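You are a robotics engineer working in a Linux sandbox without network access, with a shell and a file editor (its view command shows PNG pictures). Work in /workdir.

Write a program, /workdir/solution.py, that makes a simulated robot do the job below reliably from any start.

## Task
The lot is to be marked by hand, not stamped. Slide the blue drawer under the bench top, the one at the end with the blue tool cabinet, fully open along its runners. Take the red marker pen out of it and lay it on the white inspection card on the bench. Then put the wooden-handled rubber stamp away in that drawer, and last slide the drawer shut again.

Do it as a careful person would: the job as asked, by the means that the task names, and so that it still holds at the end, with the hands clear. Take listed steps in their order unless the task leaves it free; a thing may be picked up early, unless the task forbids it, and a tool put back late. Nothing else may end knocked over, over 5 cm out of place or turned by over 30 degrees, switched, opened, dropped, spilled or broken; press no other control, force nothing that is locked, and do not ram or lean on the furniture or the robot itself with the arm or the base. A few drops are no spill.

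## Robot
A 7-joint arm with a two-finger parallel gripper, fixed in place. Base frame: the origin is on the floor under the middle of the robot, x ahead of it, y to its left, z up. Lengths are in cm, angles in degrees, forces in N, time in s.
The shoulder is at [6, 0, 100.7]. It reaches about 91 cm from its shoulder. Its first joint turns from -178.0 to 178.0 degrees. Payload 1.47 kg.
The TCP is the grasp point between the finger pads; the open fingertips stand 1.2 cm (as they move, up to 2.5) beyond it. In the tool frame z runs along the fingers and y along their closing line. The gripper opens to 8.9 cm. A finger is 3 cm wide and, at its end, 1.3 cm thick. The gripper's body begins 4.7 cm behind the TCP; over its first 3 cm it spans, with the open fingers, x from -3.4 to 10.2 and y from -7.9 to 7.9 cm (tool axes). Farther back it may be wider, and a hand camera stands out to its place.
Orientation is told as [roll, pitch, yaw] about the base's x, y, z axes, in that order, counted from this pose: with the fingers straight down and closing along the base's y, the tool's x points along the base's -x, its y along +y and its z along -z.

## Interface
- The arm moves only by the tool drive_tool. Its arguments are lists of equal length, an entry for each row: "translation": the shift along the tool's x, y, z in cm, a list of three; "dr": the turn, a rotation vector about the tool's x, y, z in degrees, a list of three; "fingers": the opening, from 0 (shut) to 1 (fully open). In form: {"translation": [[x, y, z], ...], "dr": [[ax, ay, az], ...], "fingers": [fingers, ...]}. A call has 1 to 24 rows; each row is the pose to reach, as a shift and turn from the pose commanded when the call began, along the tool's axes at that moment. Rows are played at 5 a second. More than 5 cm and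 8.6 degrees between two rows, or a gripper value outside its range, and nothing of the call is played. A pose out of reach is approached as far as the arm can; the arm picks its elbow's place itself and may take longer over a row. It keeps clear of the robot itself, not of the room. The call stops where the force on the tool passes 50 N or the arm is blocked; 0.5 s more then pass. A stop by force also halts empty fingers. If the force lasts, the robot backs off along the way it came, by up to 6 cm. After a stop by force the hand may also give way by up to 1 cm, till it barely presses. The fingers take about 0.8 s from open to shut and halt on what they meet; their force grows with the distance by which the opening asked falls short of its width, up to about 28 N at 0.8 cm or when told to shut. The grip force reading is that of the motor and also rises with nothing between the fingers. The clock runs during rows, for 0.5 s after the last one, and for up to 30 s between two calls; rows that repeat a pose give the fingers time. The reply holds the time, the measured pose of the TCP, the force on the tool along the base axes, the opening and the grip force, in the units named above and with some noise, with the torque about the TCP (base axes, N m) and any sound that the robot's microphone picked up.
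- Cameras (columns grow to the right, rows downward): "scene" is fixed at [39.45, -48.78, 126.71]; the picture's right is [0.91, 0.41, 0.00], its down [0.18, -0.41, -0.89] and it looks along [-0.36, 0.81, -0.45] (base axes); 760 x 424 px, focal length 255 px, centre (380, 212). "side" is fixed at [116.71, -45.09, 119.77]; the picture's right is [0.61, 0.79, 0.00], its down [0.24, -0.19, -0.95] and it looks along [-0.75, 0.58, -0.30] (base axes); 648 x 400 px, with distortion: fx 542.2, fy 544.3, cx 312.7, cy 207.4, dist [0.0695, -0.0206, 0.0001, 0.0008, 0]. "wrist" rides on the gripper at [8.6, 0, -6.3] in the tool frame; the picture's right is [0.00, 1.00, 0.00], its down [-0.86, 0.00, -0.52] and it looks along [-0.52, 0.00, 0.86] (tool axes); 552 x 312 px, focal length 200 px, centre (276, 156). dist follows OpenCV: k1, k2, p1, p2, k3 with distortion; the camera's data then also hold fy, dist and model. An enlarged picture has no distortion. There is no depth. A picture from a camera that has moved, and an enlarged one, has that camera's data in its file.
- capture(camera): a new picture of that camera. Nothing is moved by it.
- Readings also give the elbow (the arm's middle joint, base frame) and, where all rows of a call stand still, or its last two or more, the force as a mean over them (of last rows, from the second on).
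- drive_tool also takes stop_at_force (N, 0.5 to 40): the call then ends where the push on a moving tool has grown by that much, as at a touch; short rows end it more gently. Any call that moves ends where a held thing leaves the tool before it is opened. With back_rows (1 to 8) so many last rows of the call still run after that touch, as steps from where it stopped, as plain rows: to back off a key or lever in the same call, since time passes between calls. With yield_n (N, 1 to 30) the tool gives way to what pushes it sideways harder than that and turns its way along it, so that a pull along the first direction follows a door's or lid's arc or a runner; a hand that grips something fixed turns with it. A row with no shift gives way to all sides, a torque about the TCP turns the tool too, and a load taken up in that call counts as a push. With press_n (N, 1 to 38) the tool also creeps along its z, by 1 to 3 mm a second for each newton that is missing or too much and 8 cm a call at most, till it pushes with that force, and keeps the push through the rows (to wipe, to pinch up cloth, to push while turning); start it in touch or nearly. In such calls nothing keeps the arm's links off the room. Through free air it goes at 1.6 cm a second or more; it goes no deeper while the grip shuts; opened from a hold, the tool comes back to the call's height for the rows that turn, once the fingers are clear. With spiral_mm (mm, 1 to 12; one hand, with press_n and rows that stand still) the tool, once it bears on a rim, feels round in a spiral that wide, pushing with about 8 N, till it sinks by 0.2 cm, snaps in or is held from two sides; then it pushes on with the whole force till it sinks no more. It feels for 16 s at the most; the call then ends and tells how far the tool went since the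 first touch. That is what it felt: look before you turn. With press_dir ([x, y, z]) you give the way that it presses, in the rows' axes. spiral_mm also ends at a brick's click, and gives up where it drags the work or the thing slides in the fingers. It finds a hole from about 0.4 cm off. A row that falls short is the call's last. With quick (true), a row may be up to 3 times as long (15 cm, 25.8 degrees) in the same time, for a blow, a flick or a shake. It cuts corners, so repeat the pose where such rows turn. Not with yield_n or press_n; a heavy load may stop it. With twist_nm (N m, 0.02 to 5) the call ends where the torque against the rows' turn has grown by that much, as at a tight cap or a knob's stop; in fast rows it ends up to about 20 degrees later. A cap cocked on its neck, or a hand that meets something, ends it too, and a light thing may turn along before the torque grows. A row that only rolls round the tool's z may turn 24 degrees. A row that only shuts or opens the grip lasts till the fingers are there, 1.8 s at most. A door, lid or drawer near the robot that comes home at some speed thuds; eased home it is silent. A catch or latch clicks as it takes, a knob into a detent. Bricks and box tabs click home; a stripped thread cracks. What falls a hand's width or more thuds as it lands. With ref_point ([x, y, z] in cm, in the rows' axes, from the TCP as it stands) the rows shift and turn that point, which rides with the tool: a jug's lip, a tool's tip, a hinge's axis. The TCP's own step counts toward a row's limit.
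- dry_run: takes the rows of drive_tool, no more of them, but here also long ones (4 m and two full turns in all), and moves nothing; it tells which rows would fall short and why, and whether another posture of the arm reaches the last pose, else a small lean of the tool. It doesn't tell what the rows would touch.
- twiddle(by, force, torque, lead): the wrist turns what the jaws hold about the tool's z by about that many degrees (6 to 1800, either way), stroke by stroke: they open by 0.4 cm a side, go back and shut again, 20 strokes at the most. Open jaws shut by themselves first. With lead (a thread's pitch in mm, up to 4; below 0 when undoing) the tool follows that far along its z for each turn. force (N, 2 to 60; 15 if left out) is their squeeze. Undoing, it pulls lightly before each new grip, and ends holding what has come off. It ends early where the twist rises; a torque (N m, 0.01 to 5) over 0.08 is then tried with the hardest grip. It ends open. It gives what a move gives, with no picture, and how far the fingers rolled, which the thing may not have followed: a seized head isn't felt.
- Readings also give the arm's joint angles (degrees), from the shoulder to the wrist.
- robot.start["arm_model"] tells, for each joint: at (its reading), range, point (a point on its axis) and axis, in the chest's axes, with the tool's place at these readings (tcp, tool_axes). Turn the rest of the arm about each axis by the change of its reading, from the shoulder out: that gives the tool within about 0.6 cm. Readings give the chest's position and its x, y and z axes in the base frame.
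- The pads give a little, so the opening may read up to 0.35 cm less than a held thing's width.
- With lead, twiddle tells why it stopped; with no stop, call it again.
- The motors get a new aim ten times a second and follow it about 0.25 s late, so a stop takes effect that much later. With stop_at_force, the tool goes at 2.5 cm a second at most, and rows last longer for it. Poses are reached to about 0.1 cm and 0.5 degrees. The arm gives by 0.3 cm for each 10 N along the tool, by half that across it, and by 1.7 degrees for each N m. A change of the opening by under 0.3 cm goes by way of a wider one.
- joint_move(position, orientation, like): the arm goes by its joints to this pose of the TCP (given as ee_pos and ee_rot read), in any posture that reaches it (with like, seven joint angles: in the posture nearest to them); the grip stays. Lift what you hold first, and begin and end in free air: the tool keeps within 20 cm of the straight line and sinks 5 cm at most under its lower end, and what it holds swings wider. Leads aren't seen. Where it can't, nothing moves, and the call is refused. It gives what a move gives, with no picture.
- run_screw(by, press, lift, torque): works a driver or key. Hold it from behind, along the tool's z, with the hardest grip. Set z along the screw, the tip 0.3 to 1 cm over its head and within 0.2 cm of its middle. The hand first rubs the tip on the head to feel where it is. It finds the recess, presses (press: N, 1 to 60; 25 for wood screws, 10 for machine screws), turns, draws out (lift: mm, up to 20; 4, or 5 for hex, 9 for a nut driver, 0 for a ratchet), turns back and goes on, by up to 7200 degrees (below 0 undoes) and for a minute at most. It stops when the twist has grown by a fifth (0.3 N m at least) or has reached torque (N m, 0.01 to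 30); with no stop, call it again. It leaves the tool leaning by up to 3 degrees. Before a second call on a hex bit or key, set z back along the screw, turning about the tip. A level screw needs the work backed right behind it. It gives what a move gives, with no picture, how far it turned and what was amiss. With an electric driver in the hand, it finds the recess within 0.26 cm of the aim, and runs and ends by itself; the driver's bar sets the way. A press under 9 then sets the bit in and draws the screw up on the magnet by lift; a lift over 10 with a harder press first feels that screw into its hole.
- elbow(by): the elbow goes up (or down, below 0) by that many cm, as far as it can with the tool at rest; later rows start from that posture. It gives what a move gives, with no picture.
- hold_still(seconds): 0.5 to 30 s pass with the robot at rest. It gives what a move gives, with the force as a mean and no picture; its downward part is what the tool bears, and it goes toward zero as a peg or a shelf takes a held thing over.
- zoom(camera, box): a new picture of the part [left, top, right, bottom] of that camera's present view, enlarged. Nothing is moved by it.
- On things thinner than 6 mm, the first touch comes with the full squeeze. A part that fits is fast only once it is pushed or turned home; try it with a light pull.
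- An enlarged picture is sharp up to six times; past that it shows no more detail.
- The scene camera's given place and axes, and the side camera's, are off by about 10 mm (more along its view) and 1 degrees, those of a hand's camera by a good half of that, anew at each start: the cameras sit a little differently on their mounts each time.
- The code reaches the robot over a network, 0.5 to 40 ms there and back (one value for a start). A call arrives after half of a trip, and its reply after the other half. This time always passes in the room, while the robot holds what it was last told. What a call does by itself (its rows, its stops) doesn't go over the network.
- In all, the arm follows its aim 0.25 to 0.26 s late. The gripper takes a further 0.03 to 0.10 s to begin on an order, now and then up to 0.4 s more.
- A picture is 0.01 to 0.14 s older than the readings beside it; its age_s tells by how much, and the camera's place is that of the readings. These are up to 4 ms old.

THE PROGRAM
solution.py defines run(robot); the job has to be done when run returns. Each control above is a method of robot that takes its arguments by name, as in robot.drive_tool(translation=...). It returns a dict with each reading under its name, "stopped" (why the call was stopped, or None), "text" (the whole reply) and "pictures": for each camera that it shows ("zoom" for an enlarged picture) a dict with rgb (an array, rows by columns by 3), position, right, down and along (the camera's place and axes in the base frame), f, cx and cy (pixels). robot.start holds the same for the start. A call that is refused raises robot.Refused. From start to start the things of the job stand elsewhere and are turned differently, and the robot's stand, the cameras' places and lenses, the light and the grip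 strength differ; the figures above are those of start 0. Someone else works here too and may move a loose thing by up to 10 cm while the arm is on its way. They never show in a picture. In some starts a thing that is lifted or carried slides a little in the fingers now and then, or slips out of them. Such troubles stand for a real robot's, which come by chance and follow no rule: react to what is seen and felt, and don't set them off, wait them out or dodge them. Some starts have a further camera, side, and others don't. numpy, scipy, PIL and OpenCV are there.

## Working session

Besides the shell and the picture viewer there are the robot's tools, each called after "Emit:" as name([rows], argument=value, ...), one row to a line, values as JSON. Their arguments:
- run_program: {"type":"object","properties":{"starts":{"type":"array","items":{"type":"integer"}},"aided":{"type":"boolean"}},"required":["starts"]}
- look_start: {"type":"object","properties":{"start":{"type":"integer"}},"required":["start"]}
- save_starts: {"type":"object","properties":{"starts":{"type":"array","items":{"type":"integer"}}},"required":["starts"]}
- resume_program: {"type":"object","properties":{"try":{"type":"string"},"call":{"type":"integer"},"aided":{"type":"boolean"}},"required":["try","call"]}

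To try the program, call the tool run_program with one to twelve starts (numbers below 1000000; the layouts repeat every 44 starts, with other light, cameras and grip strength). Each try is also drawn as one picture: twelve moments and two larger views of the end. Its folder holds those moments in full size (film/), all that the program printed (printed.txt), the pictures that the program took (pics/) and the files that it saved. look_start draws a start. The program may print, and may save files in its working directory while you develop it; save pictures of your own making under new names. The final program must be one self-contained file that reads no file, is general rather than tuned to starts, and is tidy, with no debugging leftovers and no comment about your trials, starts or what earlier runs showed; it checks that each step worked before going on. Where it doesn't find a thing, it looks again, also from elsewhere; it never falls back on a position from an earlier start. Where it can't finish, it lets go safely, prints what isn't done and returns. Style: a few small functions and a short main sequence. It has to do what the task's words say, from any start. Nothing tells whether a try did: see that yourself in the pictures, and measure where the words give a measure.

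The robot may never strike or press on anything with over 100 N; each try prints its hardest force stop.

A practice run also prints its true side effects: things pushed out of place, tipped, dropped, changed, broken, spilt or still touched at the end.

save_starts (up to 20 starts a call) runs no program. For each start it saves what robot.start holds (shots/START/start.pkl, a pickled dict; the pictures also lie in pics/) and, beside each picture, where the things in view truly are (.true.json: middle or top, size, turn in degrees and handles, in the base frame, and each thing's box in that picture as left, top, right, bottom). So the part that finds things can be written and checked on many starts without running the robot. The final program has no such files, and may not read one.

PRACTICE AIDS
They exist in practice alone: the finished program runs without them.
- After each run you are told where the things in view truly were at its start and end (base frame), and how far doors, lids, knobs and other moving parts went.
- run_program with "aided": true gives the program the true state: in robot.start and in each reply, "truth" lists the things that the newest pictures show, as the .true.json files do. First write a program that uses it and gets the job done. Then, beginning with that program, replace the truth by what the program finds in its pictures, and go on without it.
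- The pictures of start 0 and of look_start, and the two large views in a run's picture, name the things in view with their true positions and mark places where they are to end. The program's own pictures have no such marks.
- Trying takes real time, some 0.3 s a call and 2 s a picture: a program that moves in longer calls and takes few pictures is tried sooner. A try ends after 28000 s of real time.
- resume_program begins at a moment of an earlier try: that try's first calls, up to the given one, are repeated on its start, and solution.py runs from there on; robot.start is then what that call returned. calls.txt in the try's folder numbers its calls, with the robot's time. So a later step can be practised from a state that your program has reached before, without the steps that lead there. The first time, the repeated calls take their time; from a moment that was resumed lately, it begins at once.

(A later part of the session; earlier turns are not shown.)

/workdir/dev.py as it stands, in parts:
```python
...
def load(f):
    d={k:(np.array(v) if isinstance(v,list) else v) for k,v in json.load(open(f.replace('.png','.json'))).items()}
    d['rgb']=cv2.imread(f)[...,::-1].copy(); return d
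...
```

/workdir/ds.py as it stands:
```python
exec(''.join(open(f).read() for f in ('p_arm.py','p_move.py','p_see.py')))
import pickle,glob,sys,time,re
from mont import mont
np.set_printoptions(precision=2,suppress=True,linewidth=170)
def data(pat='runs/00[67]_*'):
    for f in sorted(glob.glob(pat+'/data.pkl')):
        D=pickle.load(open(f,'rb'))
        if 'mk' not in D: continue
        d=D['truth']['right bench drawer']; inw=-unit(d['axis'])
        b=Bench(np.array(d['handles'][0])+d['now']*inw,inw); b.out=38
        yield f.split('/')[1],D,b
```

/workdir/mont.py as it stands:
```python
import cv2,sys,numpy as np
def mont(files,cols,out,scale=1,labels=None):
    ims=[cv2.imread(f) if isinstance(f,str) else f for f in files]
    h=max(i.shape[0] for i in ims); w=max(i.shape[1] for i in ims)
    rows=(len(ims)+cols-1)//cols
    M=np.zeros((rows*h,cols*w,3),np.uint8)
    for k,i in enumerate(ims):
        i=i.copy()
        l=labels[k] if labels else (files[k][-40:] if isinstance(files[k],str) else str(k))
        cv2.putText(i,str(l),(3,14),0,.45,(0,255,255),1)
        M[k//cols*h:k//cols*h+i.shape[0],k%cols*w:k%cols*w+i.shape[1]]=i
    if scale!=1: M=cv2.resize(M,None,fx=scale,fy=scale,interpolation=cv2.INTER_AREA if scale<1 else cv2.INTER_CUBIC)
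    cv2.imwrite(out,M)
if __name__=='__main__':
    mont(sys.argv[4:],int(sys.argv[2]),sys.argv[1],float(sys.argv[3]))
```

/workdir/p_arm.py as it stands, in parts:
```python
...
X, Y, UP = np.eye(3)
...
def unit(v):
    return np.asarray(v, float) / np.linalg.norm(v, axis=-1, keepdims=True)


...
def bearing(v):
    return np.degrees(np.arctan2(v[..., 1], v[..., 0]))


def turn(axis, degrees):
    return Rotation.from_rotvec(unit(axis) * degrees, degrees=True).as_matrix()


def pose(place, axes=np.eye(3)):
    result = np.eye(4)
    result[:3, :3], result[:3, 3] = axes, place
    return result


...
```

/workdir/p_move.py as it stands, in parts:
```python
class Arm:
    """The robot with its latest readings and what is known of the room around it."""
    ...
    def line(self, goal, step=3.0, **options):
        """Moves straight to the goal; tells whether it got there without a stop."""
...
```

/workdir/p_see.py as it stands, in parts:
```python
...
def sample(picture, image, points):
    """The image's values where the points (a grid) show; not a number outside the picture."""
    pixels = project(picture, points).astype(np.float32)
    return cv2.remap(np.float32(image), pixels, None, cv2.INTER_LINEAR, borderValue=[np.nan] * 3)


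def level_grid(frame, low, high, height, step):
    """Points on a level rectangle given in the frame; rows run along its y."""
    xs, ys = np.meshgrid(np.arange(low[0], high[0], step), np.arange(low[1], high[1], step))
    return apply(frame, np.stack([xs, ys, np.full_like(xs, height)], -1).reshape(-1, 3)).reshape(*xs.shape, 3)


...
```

View /workdir/v/a.png

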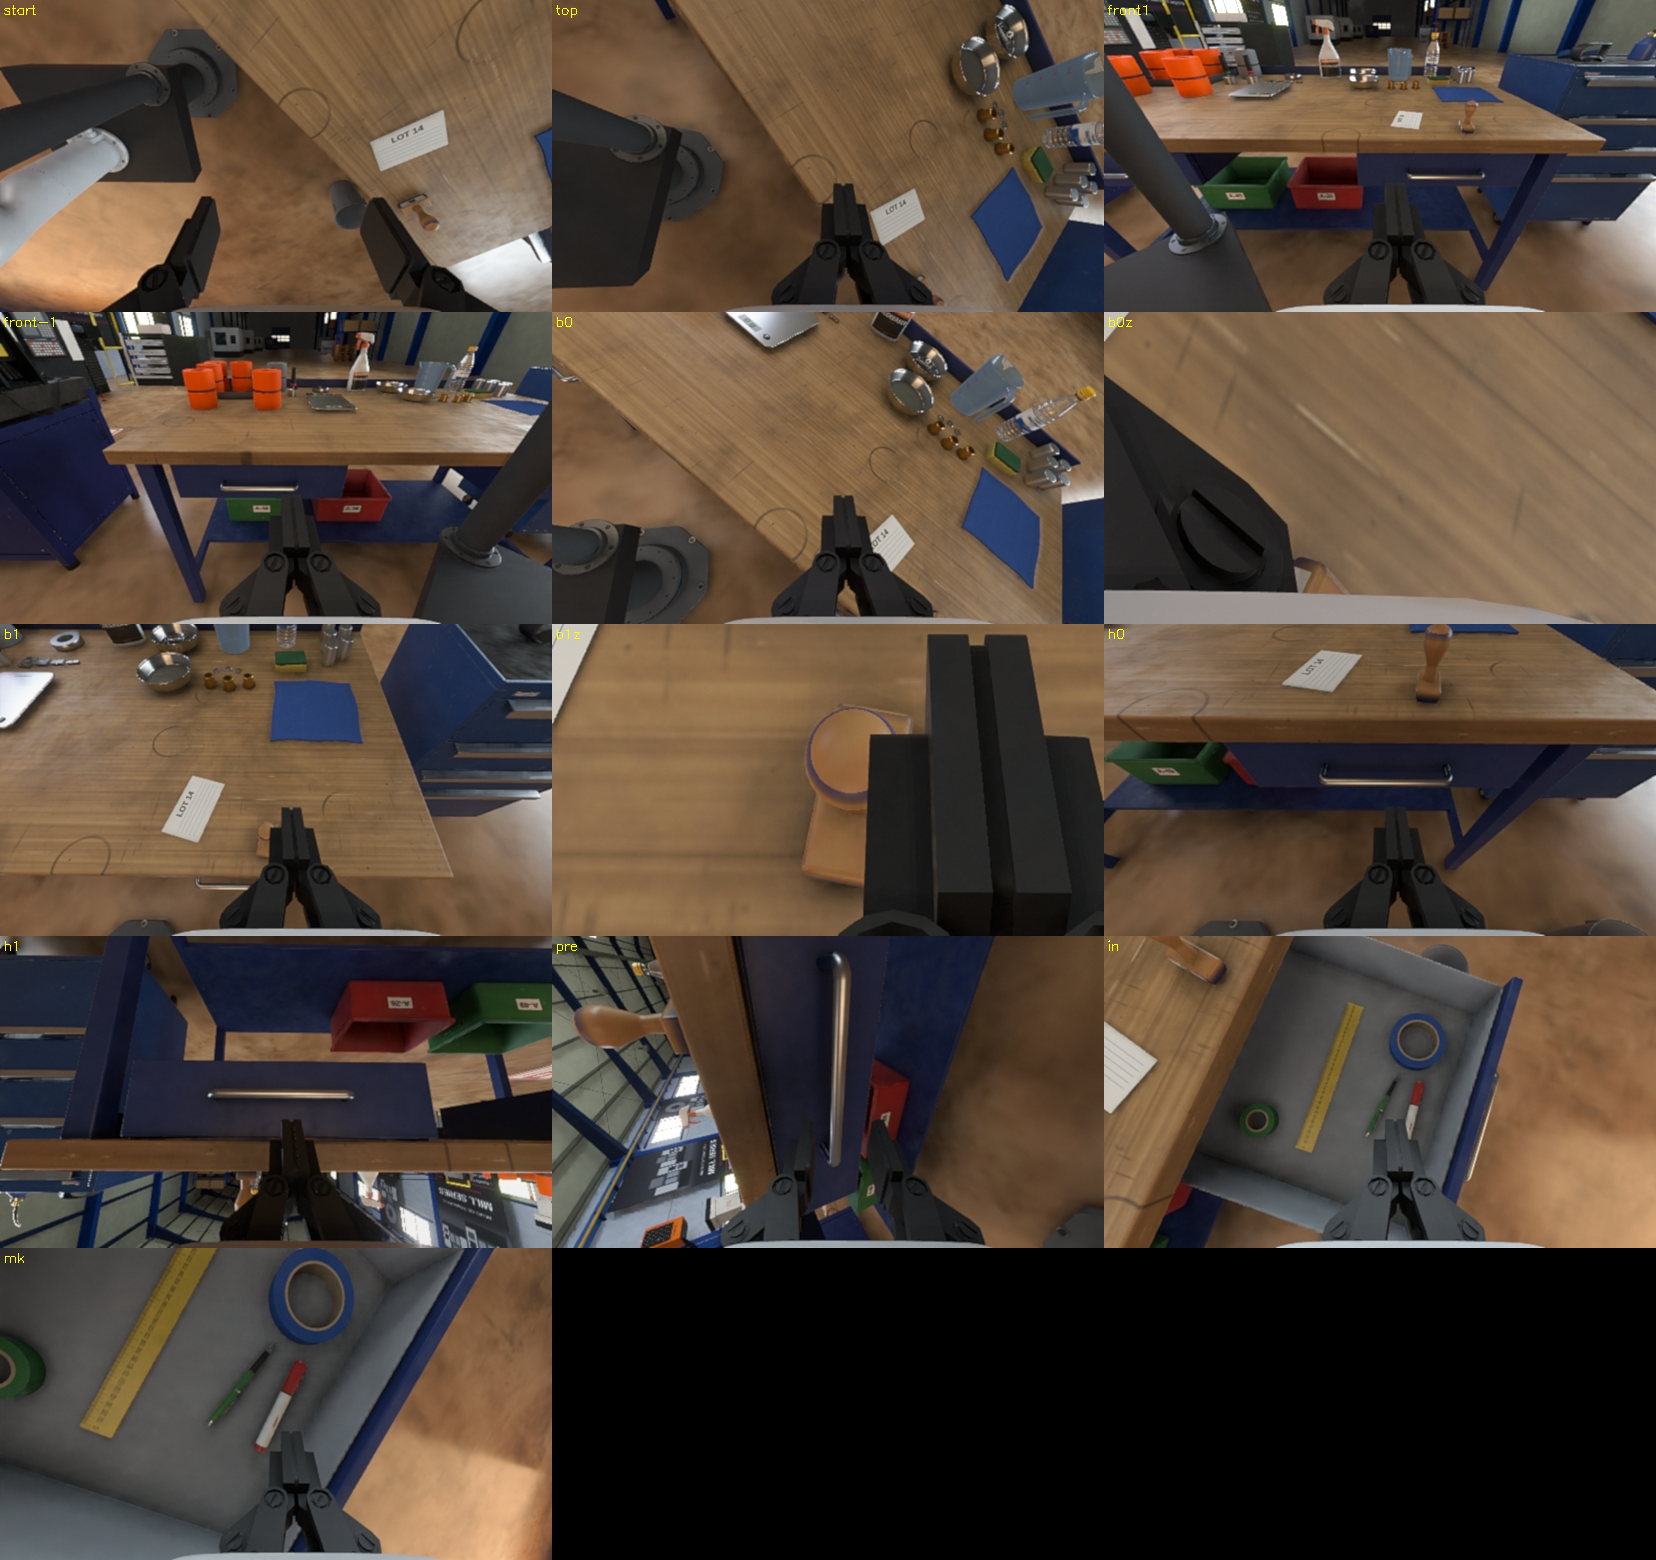

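```bash
cd /workdir
python3 - <<'E'
exec(open('ds.py').read())
ims=[];L=[]
for n,D,b in data():
    for k in ('b0z','b1z'):
        if k in D: ims.append(D[k]['rgb'][:,120:-120,::-1]); L.append(n+k)
mont(ims[:30],6,'v/a.png',.8,L)
import json
S=set()
for i in range(60):
    s=pickle.load(open(f'shots/{i}/start.pkl','rb')); p=s['pictures']['wrist']
    a=Arm(type('R',(),{'start':s}))
    C=np.linalg.inv(a.tool)@pose(p['position'],np.c_[p['right'],p['down'],p['along']])
    S.add((tuple(C[:3,3].round(0)),tuple(C[:3,2].round(1)),round(p['f']),p['cx'],p['cy'],p['rgb'].shape,tuple(s['chest position']),tuple(sorted(p))))
for x in S: print(x)
E
```

```text
((np.float64(9.0), np.float64(-0.0), np.float64(-6.0)), (np.float64(-0.5), np.float64(0.0), np.float64(0.9)), 200, 276.0, 156.0, (312, 552, 3), (0.0, -0.01, 100.7), ('age_s', 'along', 'cx', 'cy', 'down', 'f', 'position', 'rgb', 'right'))
((np.float64(9.0), np.float64(0.0), np.float64(-6.0)), (np.float64(-0.5), np.float64(0.0), np.float64(0.9)), 200, 276.0, 156.0, (312, 552, 3), (-0.01, 0.01, 100.7), ('age_s', 'along', 'cx', 'cy', 'down', 'f', 'position', 'rgb', 'right'))
((np.float64(9.0), np.float64(0.0), np.float64(-6.0)), (np.float64(-0.5), np.float64(0.0), np.float64(0.9)), 200, 276.0, 156.0, (312, 552, 3), (0.03, -0.01, 100.7), ('age_s', 'along', 'cx', 'cy', 'down', 'f', 'position', 'rgb', 'right'))
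((np.float64(9.0), np.float64(0.0), np.float64(-6.0)), (np.float64(-0.5), np.float64(-0.0), np.float64(0.9)), 200, 276.0, 156.0, (312, 552, 3), (-0.01, -0.02, 100.71), ('age_s', 'along', 'cx', 'cy', 'down', 'f', 'position', 'rgb', 'right'))
((np.float64(9.0), np.float64(0.0), np.float64(-6.0)), (np.float64(-0.5), np.float64(0.0), np.float64(0.9)), 200, 276.0, 156.0, (312, 552, 3), (0.01, 0.0, 100.69), ('age_s', 'along', 'cx', 'cy', 'down', 'f', 'position', 'rgb', 'right'))
((np.float64(9.0), np.float64(-0.0), np.float64(-6.0)), (np.float64(-0.5), np.float64(0.0), np.float64(0.9)), 200, 276.0, 156.0, (312, 552, 3), (-0.02, -0.02, 100.7), ('age_s', 'along', 'cx', 'cy', 'down', 'f', 'position', 'rgb', 'right'))
((np.float64(9.0), np.float64(-0.0), np.float64(-6.0)), (np.float64(-0.5), np.float64(-0.0), np.float64(0.9)), 200, 276.0, 156.0, (312, 552, 3), (0.02, 0.0, 100.68), ('age_s', 'along', 'cx', 'cy', 'down', 'f', 'position', 'rgb', 'right'))
((np.float64(9.0), np.float64(0.0), np.float64(-6.0)), (np.float64(-0.5), np.float64(-0.0), np.float64(0.9)), 200, 276.0, 156.0, (312, 552, 3), (0.01, -0.0, 100.71), ('age_s', 'along', 'cx', 'cy', 'down', 'f', 'position', 'rgb', 'right'))
((np.float64(9.0), np.float64(0.0), np.float64(-6.0)), (np.float64(-0.5), np.float64(-0.0), np.float64(0.9)), 200, 276.0, 156.0, (312, 552, 3), (-0.02, 0.01, 100.71), ('age_s', 'along', 'cx', 'cy', 'down', 'f', 'position', 'rgb', 'right'))
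((np.float64(9.0), np.float64(0.0), np.float64(-6.0)), (np.float64(-0.5), np.float64(-0.0), np.float64(0.9)), 200, 276.0, 156.0, (312, 552, 3), (-0.01, -0.02, 100.7), ('age_s', 'along', 'cx', 'cy', 'down', 'f', 'position', 'rgb', 'right'))
((np.float64(9.0), np.float64(-0.0), np.float64(-6.0)), (np.float64(-0.5), np.float64(0.0), np.float64(0.9)), 200, 276.0, 156.0, (312, 552, 3), (-0.01, -0.01, 100.71), ('age_s', 'along', 'cx', 'cy', 'down', 'f', 'position', 'rgb', 'right'))
((np.float64(9.0), np.float64(-0.0), np.float64(-6.0)), (np.float64(-0.5), np.float64(0.0), np.float64(0.9)), 200, 276.0, 156.0, (312, 552, 3), (-0.01, 0.01, 100.69), ('age_s', 'along', 'cx', 'cy', 'down', 'f', 'position', 'rgb', 'right'))
((np.float64(9.0), np.float64(0.0), np.float64(-6.0)), (np.float64(-0.5), np.float64(-0.0), np.float64(0.9)), 200, 276.0, 156.0, (312, 552, 3), (-0.01, -0.0, 100.71), ('age_s', 'along', 'cx', 'cy', 'down', 'f', 'position', 'rgb', 'right'))
((np.float64(9.0), np.float64(-0.0), np.float64(-6.0)), (np.float64(-0.5), np.float64(-0.0), np.float64(0.9)), 200, 276.0, 156.0, (312, 552, 3), (-0.0, -0.0, 100.7), ('age_s', 'along', 'cx', 'cy', 'down', 'f', 'position', 'rgb', 'right'))
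((np.float64(9.0), np.float64(0.0), np.float64(-6.0)), (np.float64(-0.5), np.float64(-0.0), np.float64(0.9)), 200, 276.0, 156.0, (312, 552, 3), (0.01, -0.01, 100.71), ('age_s', 'along', 'cx', 'cy', 'down', 'f', 'position', 'rgb', 'right'))
((np.float64(9.0), np.float64(-0.0), np.float64(-6.0)), (np.float64(-0.5), np.float64(-0.0), np.float64(0.9)), 200, 276.0, 156.0, (312, 552, 3), (0.0, 0.0, 100.69), ('age_s', 'along', 'cx', 'cy', 'down', 'f', 'position', 'rgb', 'right'))
((np.float64(9.0), np.float64(0.0), np.float64(-6.0)), (np.float64(-0.5), np.float64(-0.0), np.float64(0.9)), 200, 276.0, 156.0, (312, 552, 3), (-0.0, 0.0, 100.68), ('age_s', 'along', 'cx', 'cy', 'down', 'f', 'position', 'rgb', 'right'))
((np.float64(9.0), np.float64(0.0), np.float64(-6.0)), (np.float64(-0.5), np.float64(-0.0), np.float64(0.9)), 200, 276.0, 156.0, (312, 552, 3), (0.0, 0.01, 100.71), ('age_s', 'along', 'cx', 'cy', 'down', 'f', 'position', 'rgb', 'right'))
((np.float64(9.0), np.float64(0.0), np.float64(-6.0)), (np.float64(-0.5), np.float64(-0.0), np.float64(0.9)), 200, 276.0, 156.0, (312, 552, 3), (0.01, 0.01, 100.72), ('age_s', 'along', 'cx', 'cy', 'down', 'f', 'position', 'rgb', 'right'))
((np.float64(9.0), np.float64(0.0), np.float64(-6.0)), (np.float64(-0.5), np.float64(0.0), np.float64(0.9)), 200, 276.0, 156.0, (312, 552, 3), (0.01, -0.0, 100.7), ('age_s', 'along', 'cx', 'cy', 'down', 'f', 'position', 'rgb', 'right'))
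((np.float64(9.0), np.float64(0.0), np.float64(-6.0)), (np.float64(-0.5), np.float64(-0.0), np.float64(0.9)), 200, 276.0, 156.0, (312, 552, 3), (-0.02, -0.03, 100.68), ('age_s', 'along', 'cx', 'cy', 'down', 'f', 'position', 'rgb', 'right'))
((np.float64(9.0), np.float64(-0.0), np.float64(-6.0)), (np.float64(-0.5), np.float64(0.0), np.float64(0.9)), 200, 276.0, 156.0, (312, 552, 3), (-0.0, 0.01, 100.7), ('age_s', 'along', 'cx', 'cy', 'down', 'f', 'position', 'rgb', 'right'))
((np.float64(9.0), np.float64(-0.0), np.float64(-6.0)), (np.float64(-0.5), np.float64(-0.0), np.float64(0.9)), 200, 276.0, 156.0, (312, 552, 3), (0.02, -0.0, 100.71), ('age_s', 'along', 'cx', 'cy', 'down', 'f', 'position', 'rgb', 'right'))
((np.float64(9.0), np.float64(0.0), np.float64(-6.0)), (np.float64(-0.5), np.float64(-0.0), np.float64(0.9)), 200, 276.0, 156.0, (312, 552, 3), (-0.01, 0.0, 100.7), ('age_s', 'along', 'cx', 'cy', 'down', 'f', 'position', 'rgb', 'right'))
((np.float64(9.0), np.float64(-0.0), np.float64(-6.0)), (np.float64(-0.5), np.float64(0.0), np.float64(0.9)), 200, 276.0, 156.0, (312, 552, 3), (-0.01, 0.01, 100.71), ('age_s', 'along', 'cx', 'cy', 'down', 'f', 'position', 'rgb', 'right'))
((np.float64(9.0), np.float64(-0.0), np.float64(-6.0)), (np.float64(-0.5), np.float64(0.0), np.float64(0.9)), 200, 276.0, 156.0, (312, 552, 3), (-0.0, -0.02, 100.7), ('age_s', 'along', 'cx', 'cy', 'down', 'f', 'position', 'rgb', 'right'))
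((np.float64(9.0), np.float64(0.0), np.float64(-6.0)), (np.float64(-0.5), np.float64(-0.0), np.float64(0.9)), 200, 276.0, 156.0, (312, 552, 3), (0.0, -0.01, 100.71), ('age_s', 'along', 'cx', 'cy', 'down', 'f', 'position', 'rgb', 'right'))
((np.float64(9.0), np.float64(0.0), np.float64(-6.0)), (np.float64(-0.5), np.float64(-0.0), np.float64(0.9)), 200, 276.0, 156.0, (312, 552, 3), (-0.0, 0.01, 100.69), ('age_s', 'along', 'cx', 'cy', 'down', 'f', 'position', 'rgb', 'right'))
((np.float64(9.0), np.float64(-0.0), np.float64(-6.0)), (np.float64(-0.5), np.float64(0.0), np.float64(0.9)), 200, 276.0, 156.0, (312, 552, 3), (0.01, -0.01, 100.69), ('age_s', 'along', 'cx', 'cy', 'down', 'f', 'position', 'rgb', 'right'))
((np.float64(9.0), np.float64(0.0), np.float64(-6.0)), (np.float64(-0.5), np.float64(-0.0), np.float64(0.9)), 200, 276.0, 156.0, (312, 552, 3), (-0.02, -0.01, 100.7), ('age_s', 'along', 'cx', 'cy', 'down', 'f', 'position', 'rgb', 'right'))
((np.float64(8.0), np.float64(-0.0), np.float64(-6.0)), (np.float64(-0.5), np.float64(-0.0), np.float64(0.9)), 200, 276.0, 156.0, (312, 552, 3), (-0.01, 0.0, 100.69), ('age_s', 'along', 'cx', 'cy', 'down', 'f', 'position', 'rgb', 'right'))
((np.float64(9.0), np.float64(0.0), np.float64(-6.0)), (np.float64(-0.5), np.float64(0.0), np.float64(0.9)), 200, 276.0, 156.0, (312, 552, 3), (0.02, 0.02, 100.67), ('age_s', 'along', 'cx', 'cy', 'down', 'f', 'position', 'rgb', 'right'))
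```

View /workdir/v/a.png

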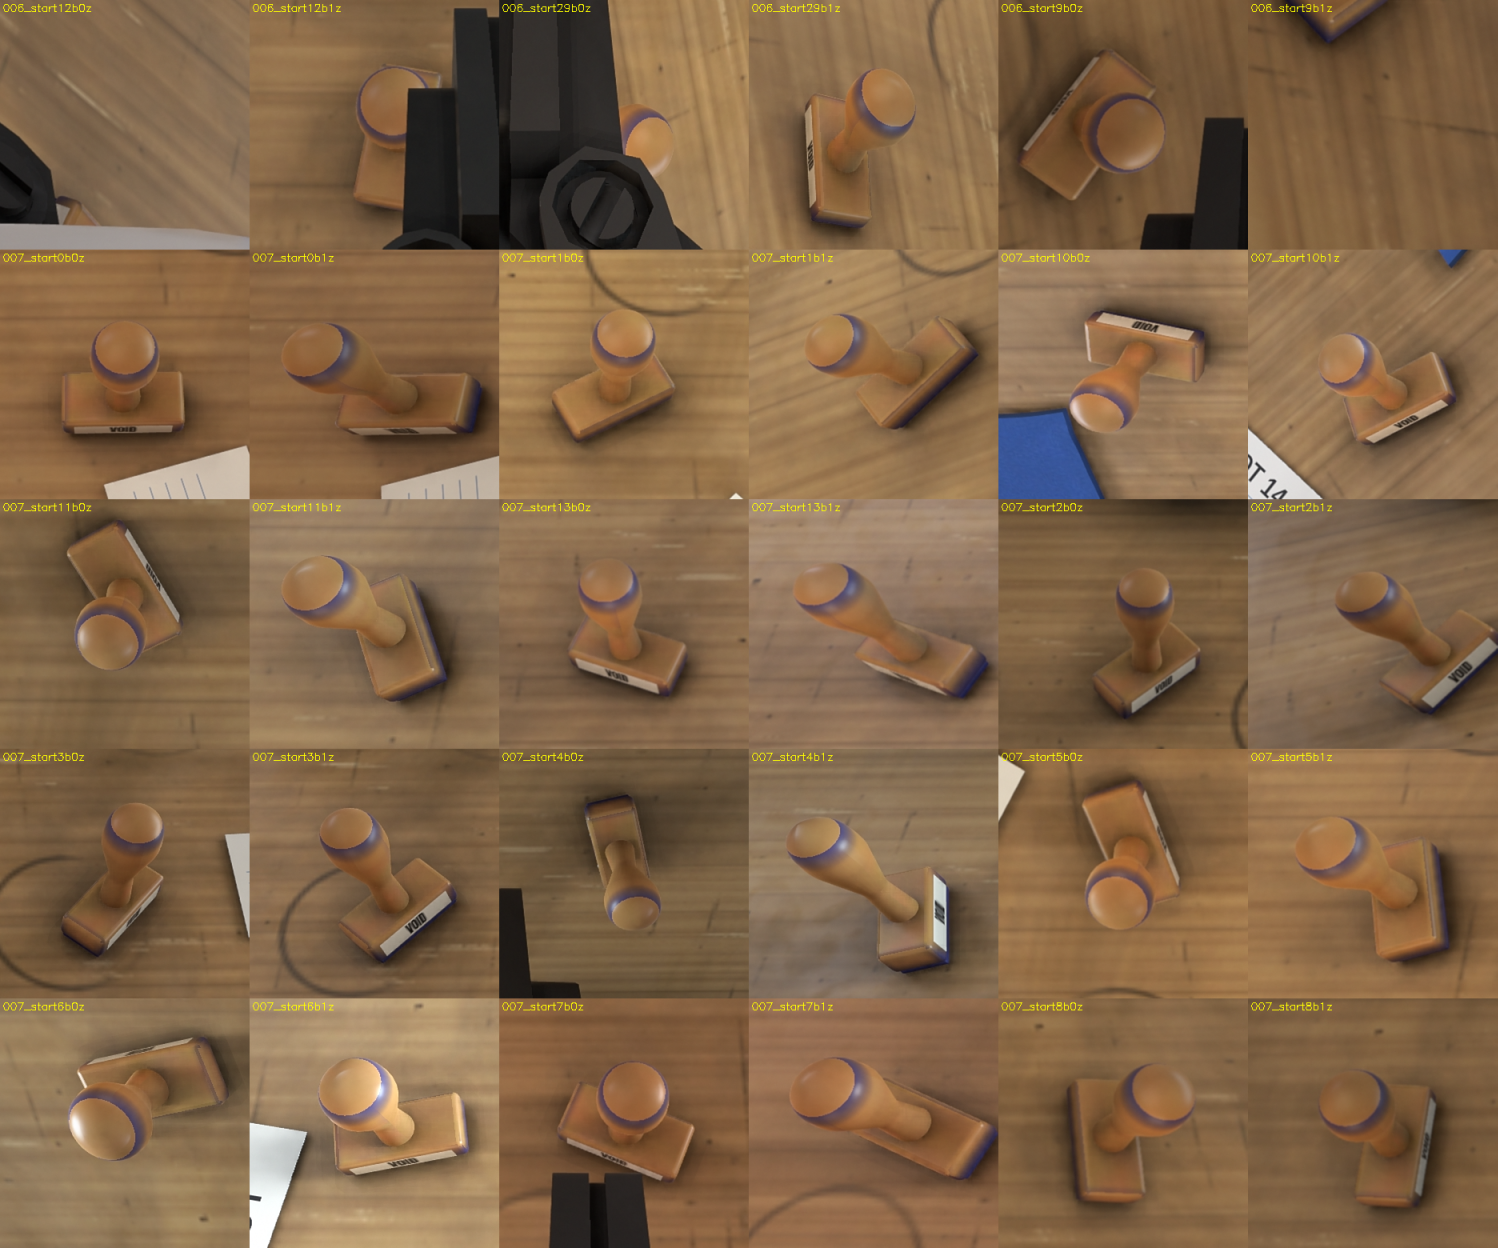

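```bash
cd /workdir && python3 - <<'E'
exec(open('ds.py').read())
ims=[];L=[]
for n,D,b in data():
    s=np.array(D['truth']['rubber stamp']['centre'])
    out=[]
    for k in ('b0','b1','h0','b1z'):
        if k not in D: continue
        p=D[k]; l=np.log(cv2.GaussianBlur(np.float32(p['rgb']),(0,0),.7)+6)
        rg=l[...,0]-l[...,1]; gb=l[...,1]-l[...,2]
        ring=level_grid(pose(s*[1,1,0]),(-9,-9),(9,9),85,.5)
        m=np.nanmedian(sample(p,rg,ring)); mg=np.nanmedian(sample(p,gb,ring))
        ax=(s*[1,1,0]+np.arange(86.5,92,.3)[:,None]*UP)[None]
        out.append('%s bench %.2f %.2f st %.2f %.2f'%(k,m,mg,np.nanmedian(sample(p,rg,ax))-m,np.nanmedian(sample(p,gb,ax))-mg))
        if n[-2:] in('t4','13','t6','t7','t2') and k!='h0':
            ims.append(cv2.cvtColor(np.uint8(np.clip((rg-m)*700+80,0,255)),cv2.COLOR_GRAY2BGR)); L.append(n+k)
    print(n,' | '.join(out))
mont(ims,3,'v/a.png',.9,L)
E
```

```text
006_start12 b0 bench 0.17 0.19 st nan nan | b1 bench 0.24 0.34 st 0.13 0.01 | h0 bench 0.25 0.37 st 0.09 0.02 | b1z bench 0.24 0.34 st 0.13 0.12
006_start29 b0 bench 0.10 0.09 st 0.19 0.15 | b1 bench 0.22 0.35 st 0.08 0.07 | h0 bench 0.23 0.37 st 0.13 0.07 | b1z bench 0.23 0.35 st 0.09 0.12
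006_start9 b0 bench 0.26 0.39 st 0.08 0.07 | b1 bench 0.26 0.39 st nan nan | h0 bench 0.19 0.20 st 0.25 0.32 | b1z bench 0.28 0.39 st nan nan
007_start0 b0 bench 0.30 0.41 st 0.10 0.01 | b1 bench 0.29 0.38 st 0.02 0.08 | h0 bench 0.18 0.13 st nan nan | b1z bench 0.29 0.38 st 0.02 0.10
007_start1 b0 bench 0.23 0.41 st 0.12 0.07 | b1 bench 0.22 0.37 st 0.10 0.07 | h0 bench 0.15 0.17 st nan nan | b1z bench 0.23 0.37 st 0.11 0.08
007_start10 b0 bench 0.20 0.28 st 0.19 0.23 | b1 bench 0.21 0.31 st 0.13 0.09 | h0 bench 0.20 0.31 st nan nan | b1z bench 0.23 0.31 st 0.13 0.13
007_start11 b0 bench 0.22 0.35 st 0.10 0.03 | b1 bench 0.20 0.29 st 0.07 0.13 | h0 bench 0.12 0.14 st nan nan | b1z bench 0.20 0.27 st 0.07 0.15
007_start13 b0 bench 0.23 0.30 st 0.14 0.15 | b1 bench 0.21 0.23 st 0.13 0.18 | h0 bench nan nan st nan nan | b1z bench 0.21 0.22 st 0.14 0.23
007_start2 b0 bench 0.25 0.37 st 0.03 -0.00 | b1 bench 0.22 0.28 st 0.09 0.01 | h0 bench nan nan st nan nan | b1z bench 0.22 0.28 st 0.09 0.05
007_start3 b0 bench 0.25 0.36 st 0.16 0.14 | b1 bench 0.24 0.32 st 0.15 0.18 | h0 bench nan nan st nan nan | b1z bench 0.24 0.33 st 0.18 0.21
007_start4 b0 bench 0.20 0.33 st 0.15 0.18 | b1 bench 0.17 0.26 st 0.05 0.11 | h0 bench nan nan st nan nan | b1z bench 0.19 0.27 st 0.05 0.14
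007_start5 b0 bench 0.27 0.43 st 0.11 0.09 | b1 bench 0.25 0.39 st 0.08 0.10 | h0 bench 0.18 0.20 st nan nan | b1z bench 0.27 0.39 st 0.08 0.11
007_start6 b0 bench 0.16 0.29 st 0.09 0.06 | b1 bench 0.17 0.29 st 0.10 0.09 | h0 bench 0.18 0.32 st nan nan | b1z bench 0.18 0.29 st 0.10 0.16
007_start7 b0 bench 0.32 0.39 st 0.11 0.01 | b1 bench 0.30 0.34 st 0.08 0.14 | h0 bench 0.30 0.32 st nan nan | b1z bench 0.30 0.32 st 0.09 0.20
007_start8 b0 bench 0.26 0.39 st 0.15 0.13 | b1 bench 0.24 0.37 st 0.13 0.08 | h0 bench 0.25 0.39 st nan nan | b1z bench 0.26 0.37 st 0.12 0.13<stdin>:13: RuntimeWarning: All-NaN slice encountered
<stdin>:11: RuntimeWarning: All-NaN slice encountered
```

View /workdir/v/a.png

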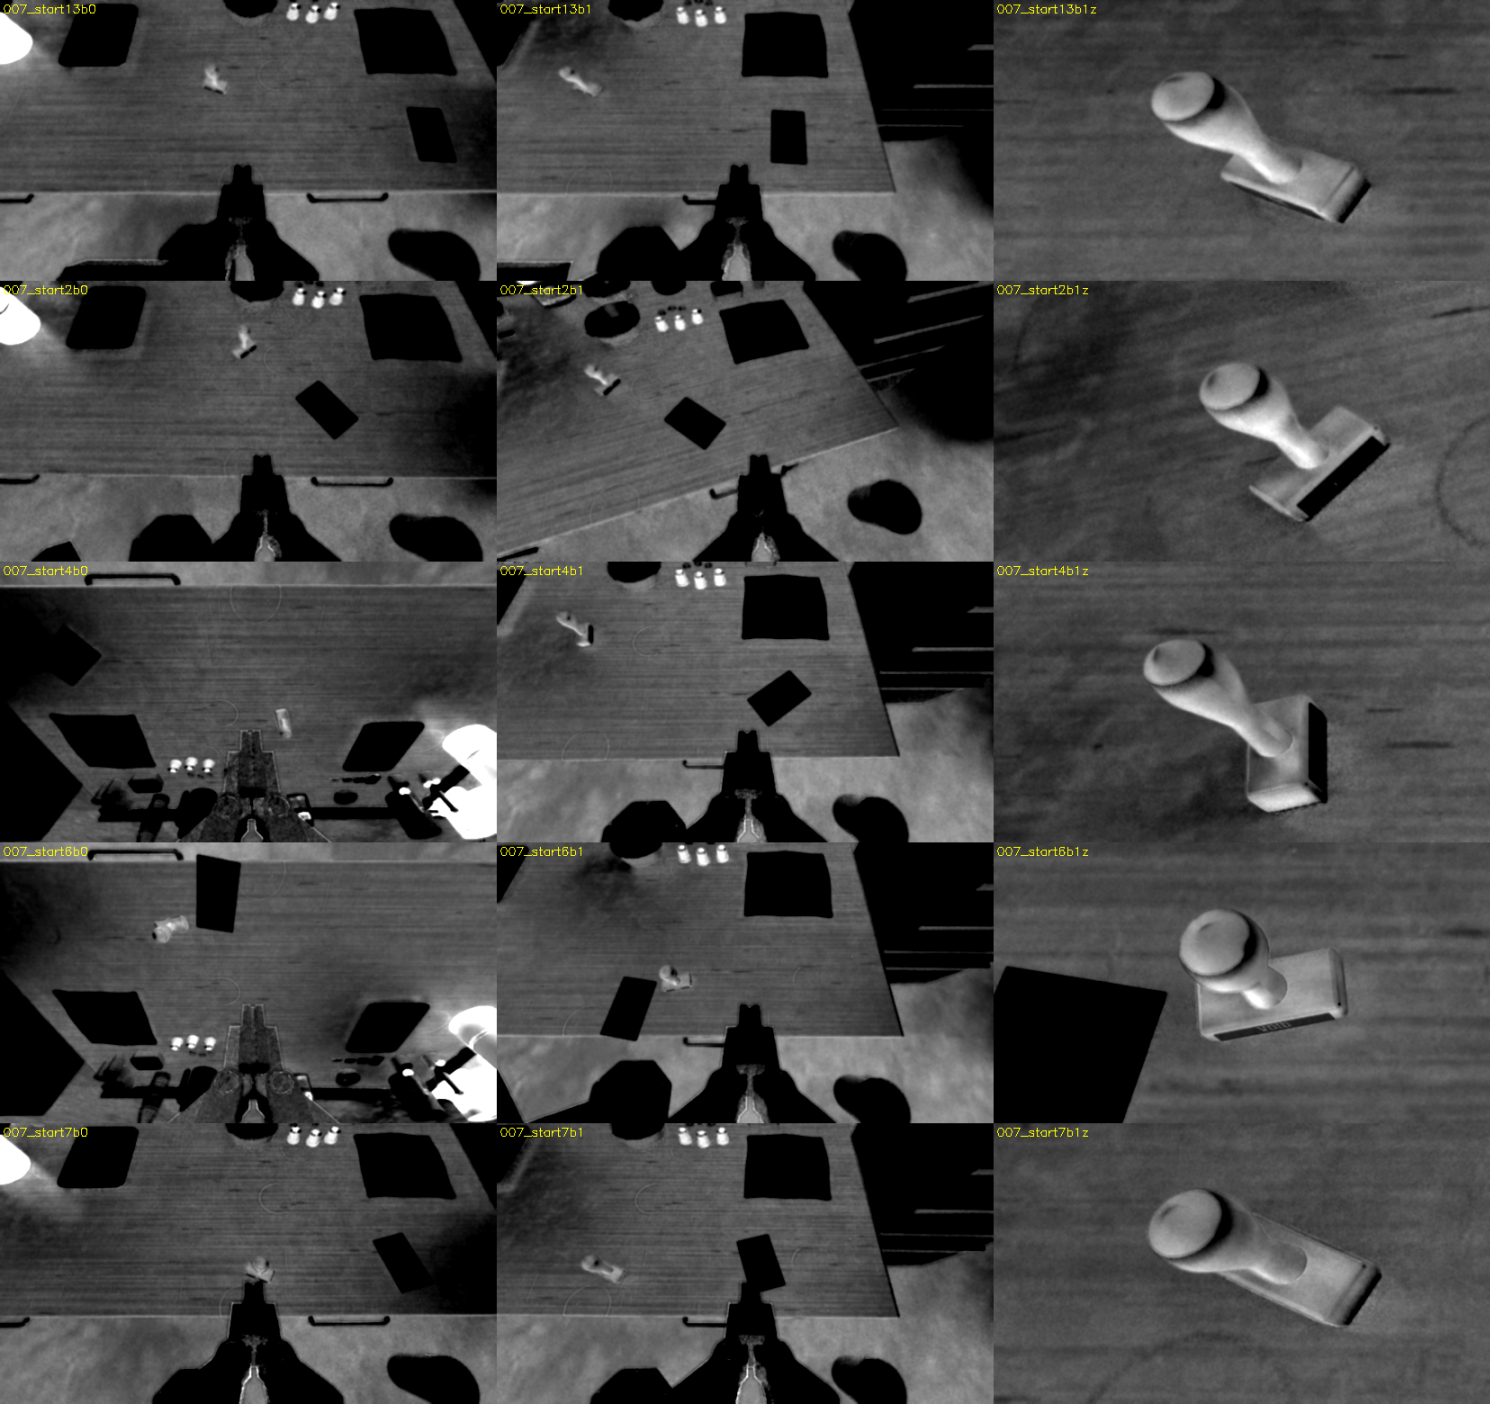

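```bash
cd /workdir && python3 - <<'E'
exec(open('ds.py').read())
ims=[];L=[]
for n,D,b in data():
    m=np.array(D['truth']['marker pen']['centre']); 
    if 'mk' not in D: continue
    p=D['mk']; t=D['truth']['marker pen']
    g=level_grid(pose(m,turn(UP,t['yaw'])),(-10,-4),(10,4),0,.05)
    ims.append(np.uint8(np.nan_to_num(sample(p,p['rgb'],g)))[...,::-1]); L.append(n)
    for x in (-5,0,5): cv2.circle(ims[-1].copy(),(200+20*x,80),2,(0,255,0),-1)
mont(ims,4,'v/a.png',1,L)
for n,D,b in data():
    if n=='006_start12':
        p=D['pre']; s=np.array(D['truth']['rubber stamp']['centre']); a=unit((s-p['position'])*[1,1,0]); r=np.cross(a,UP)
        xs,zs=np.meshgrid(np.arange(-5,5,.025),np.arange(95,83,-.025))
        g=s*[1,1,0]+xs[...,None]*r+zs[...,None]*UP
        im=np.uint8(np.nan_to_num(sample(p,p['rgb'],g)))[...,::-1].copy()
        for z in range(0,480,40): cv2.line(im,(0,z),(20,z),(0,255,0),1)
        for z in range(0,400,40): cv2.line(im,(z,0),(z,20),(0,255,0),1)
        print(p['position'],s,D['truth']['rubber stamp']['yaw']-bearing(a))
        mont([cv2.imread('v/a.png'),im],1,'v/a.png',1,['',''])
E
```

```text
[29.75 62.9  80.3 ] [13.  75.4 88.9] -198.26717333551062
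```

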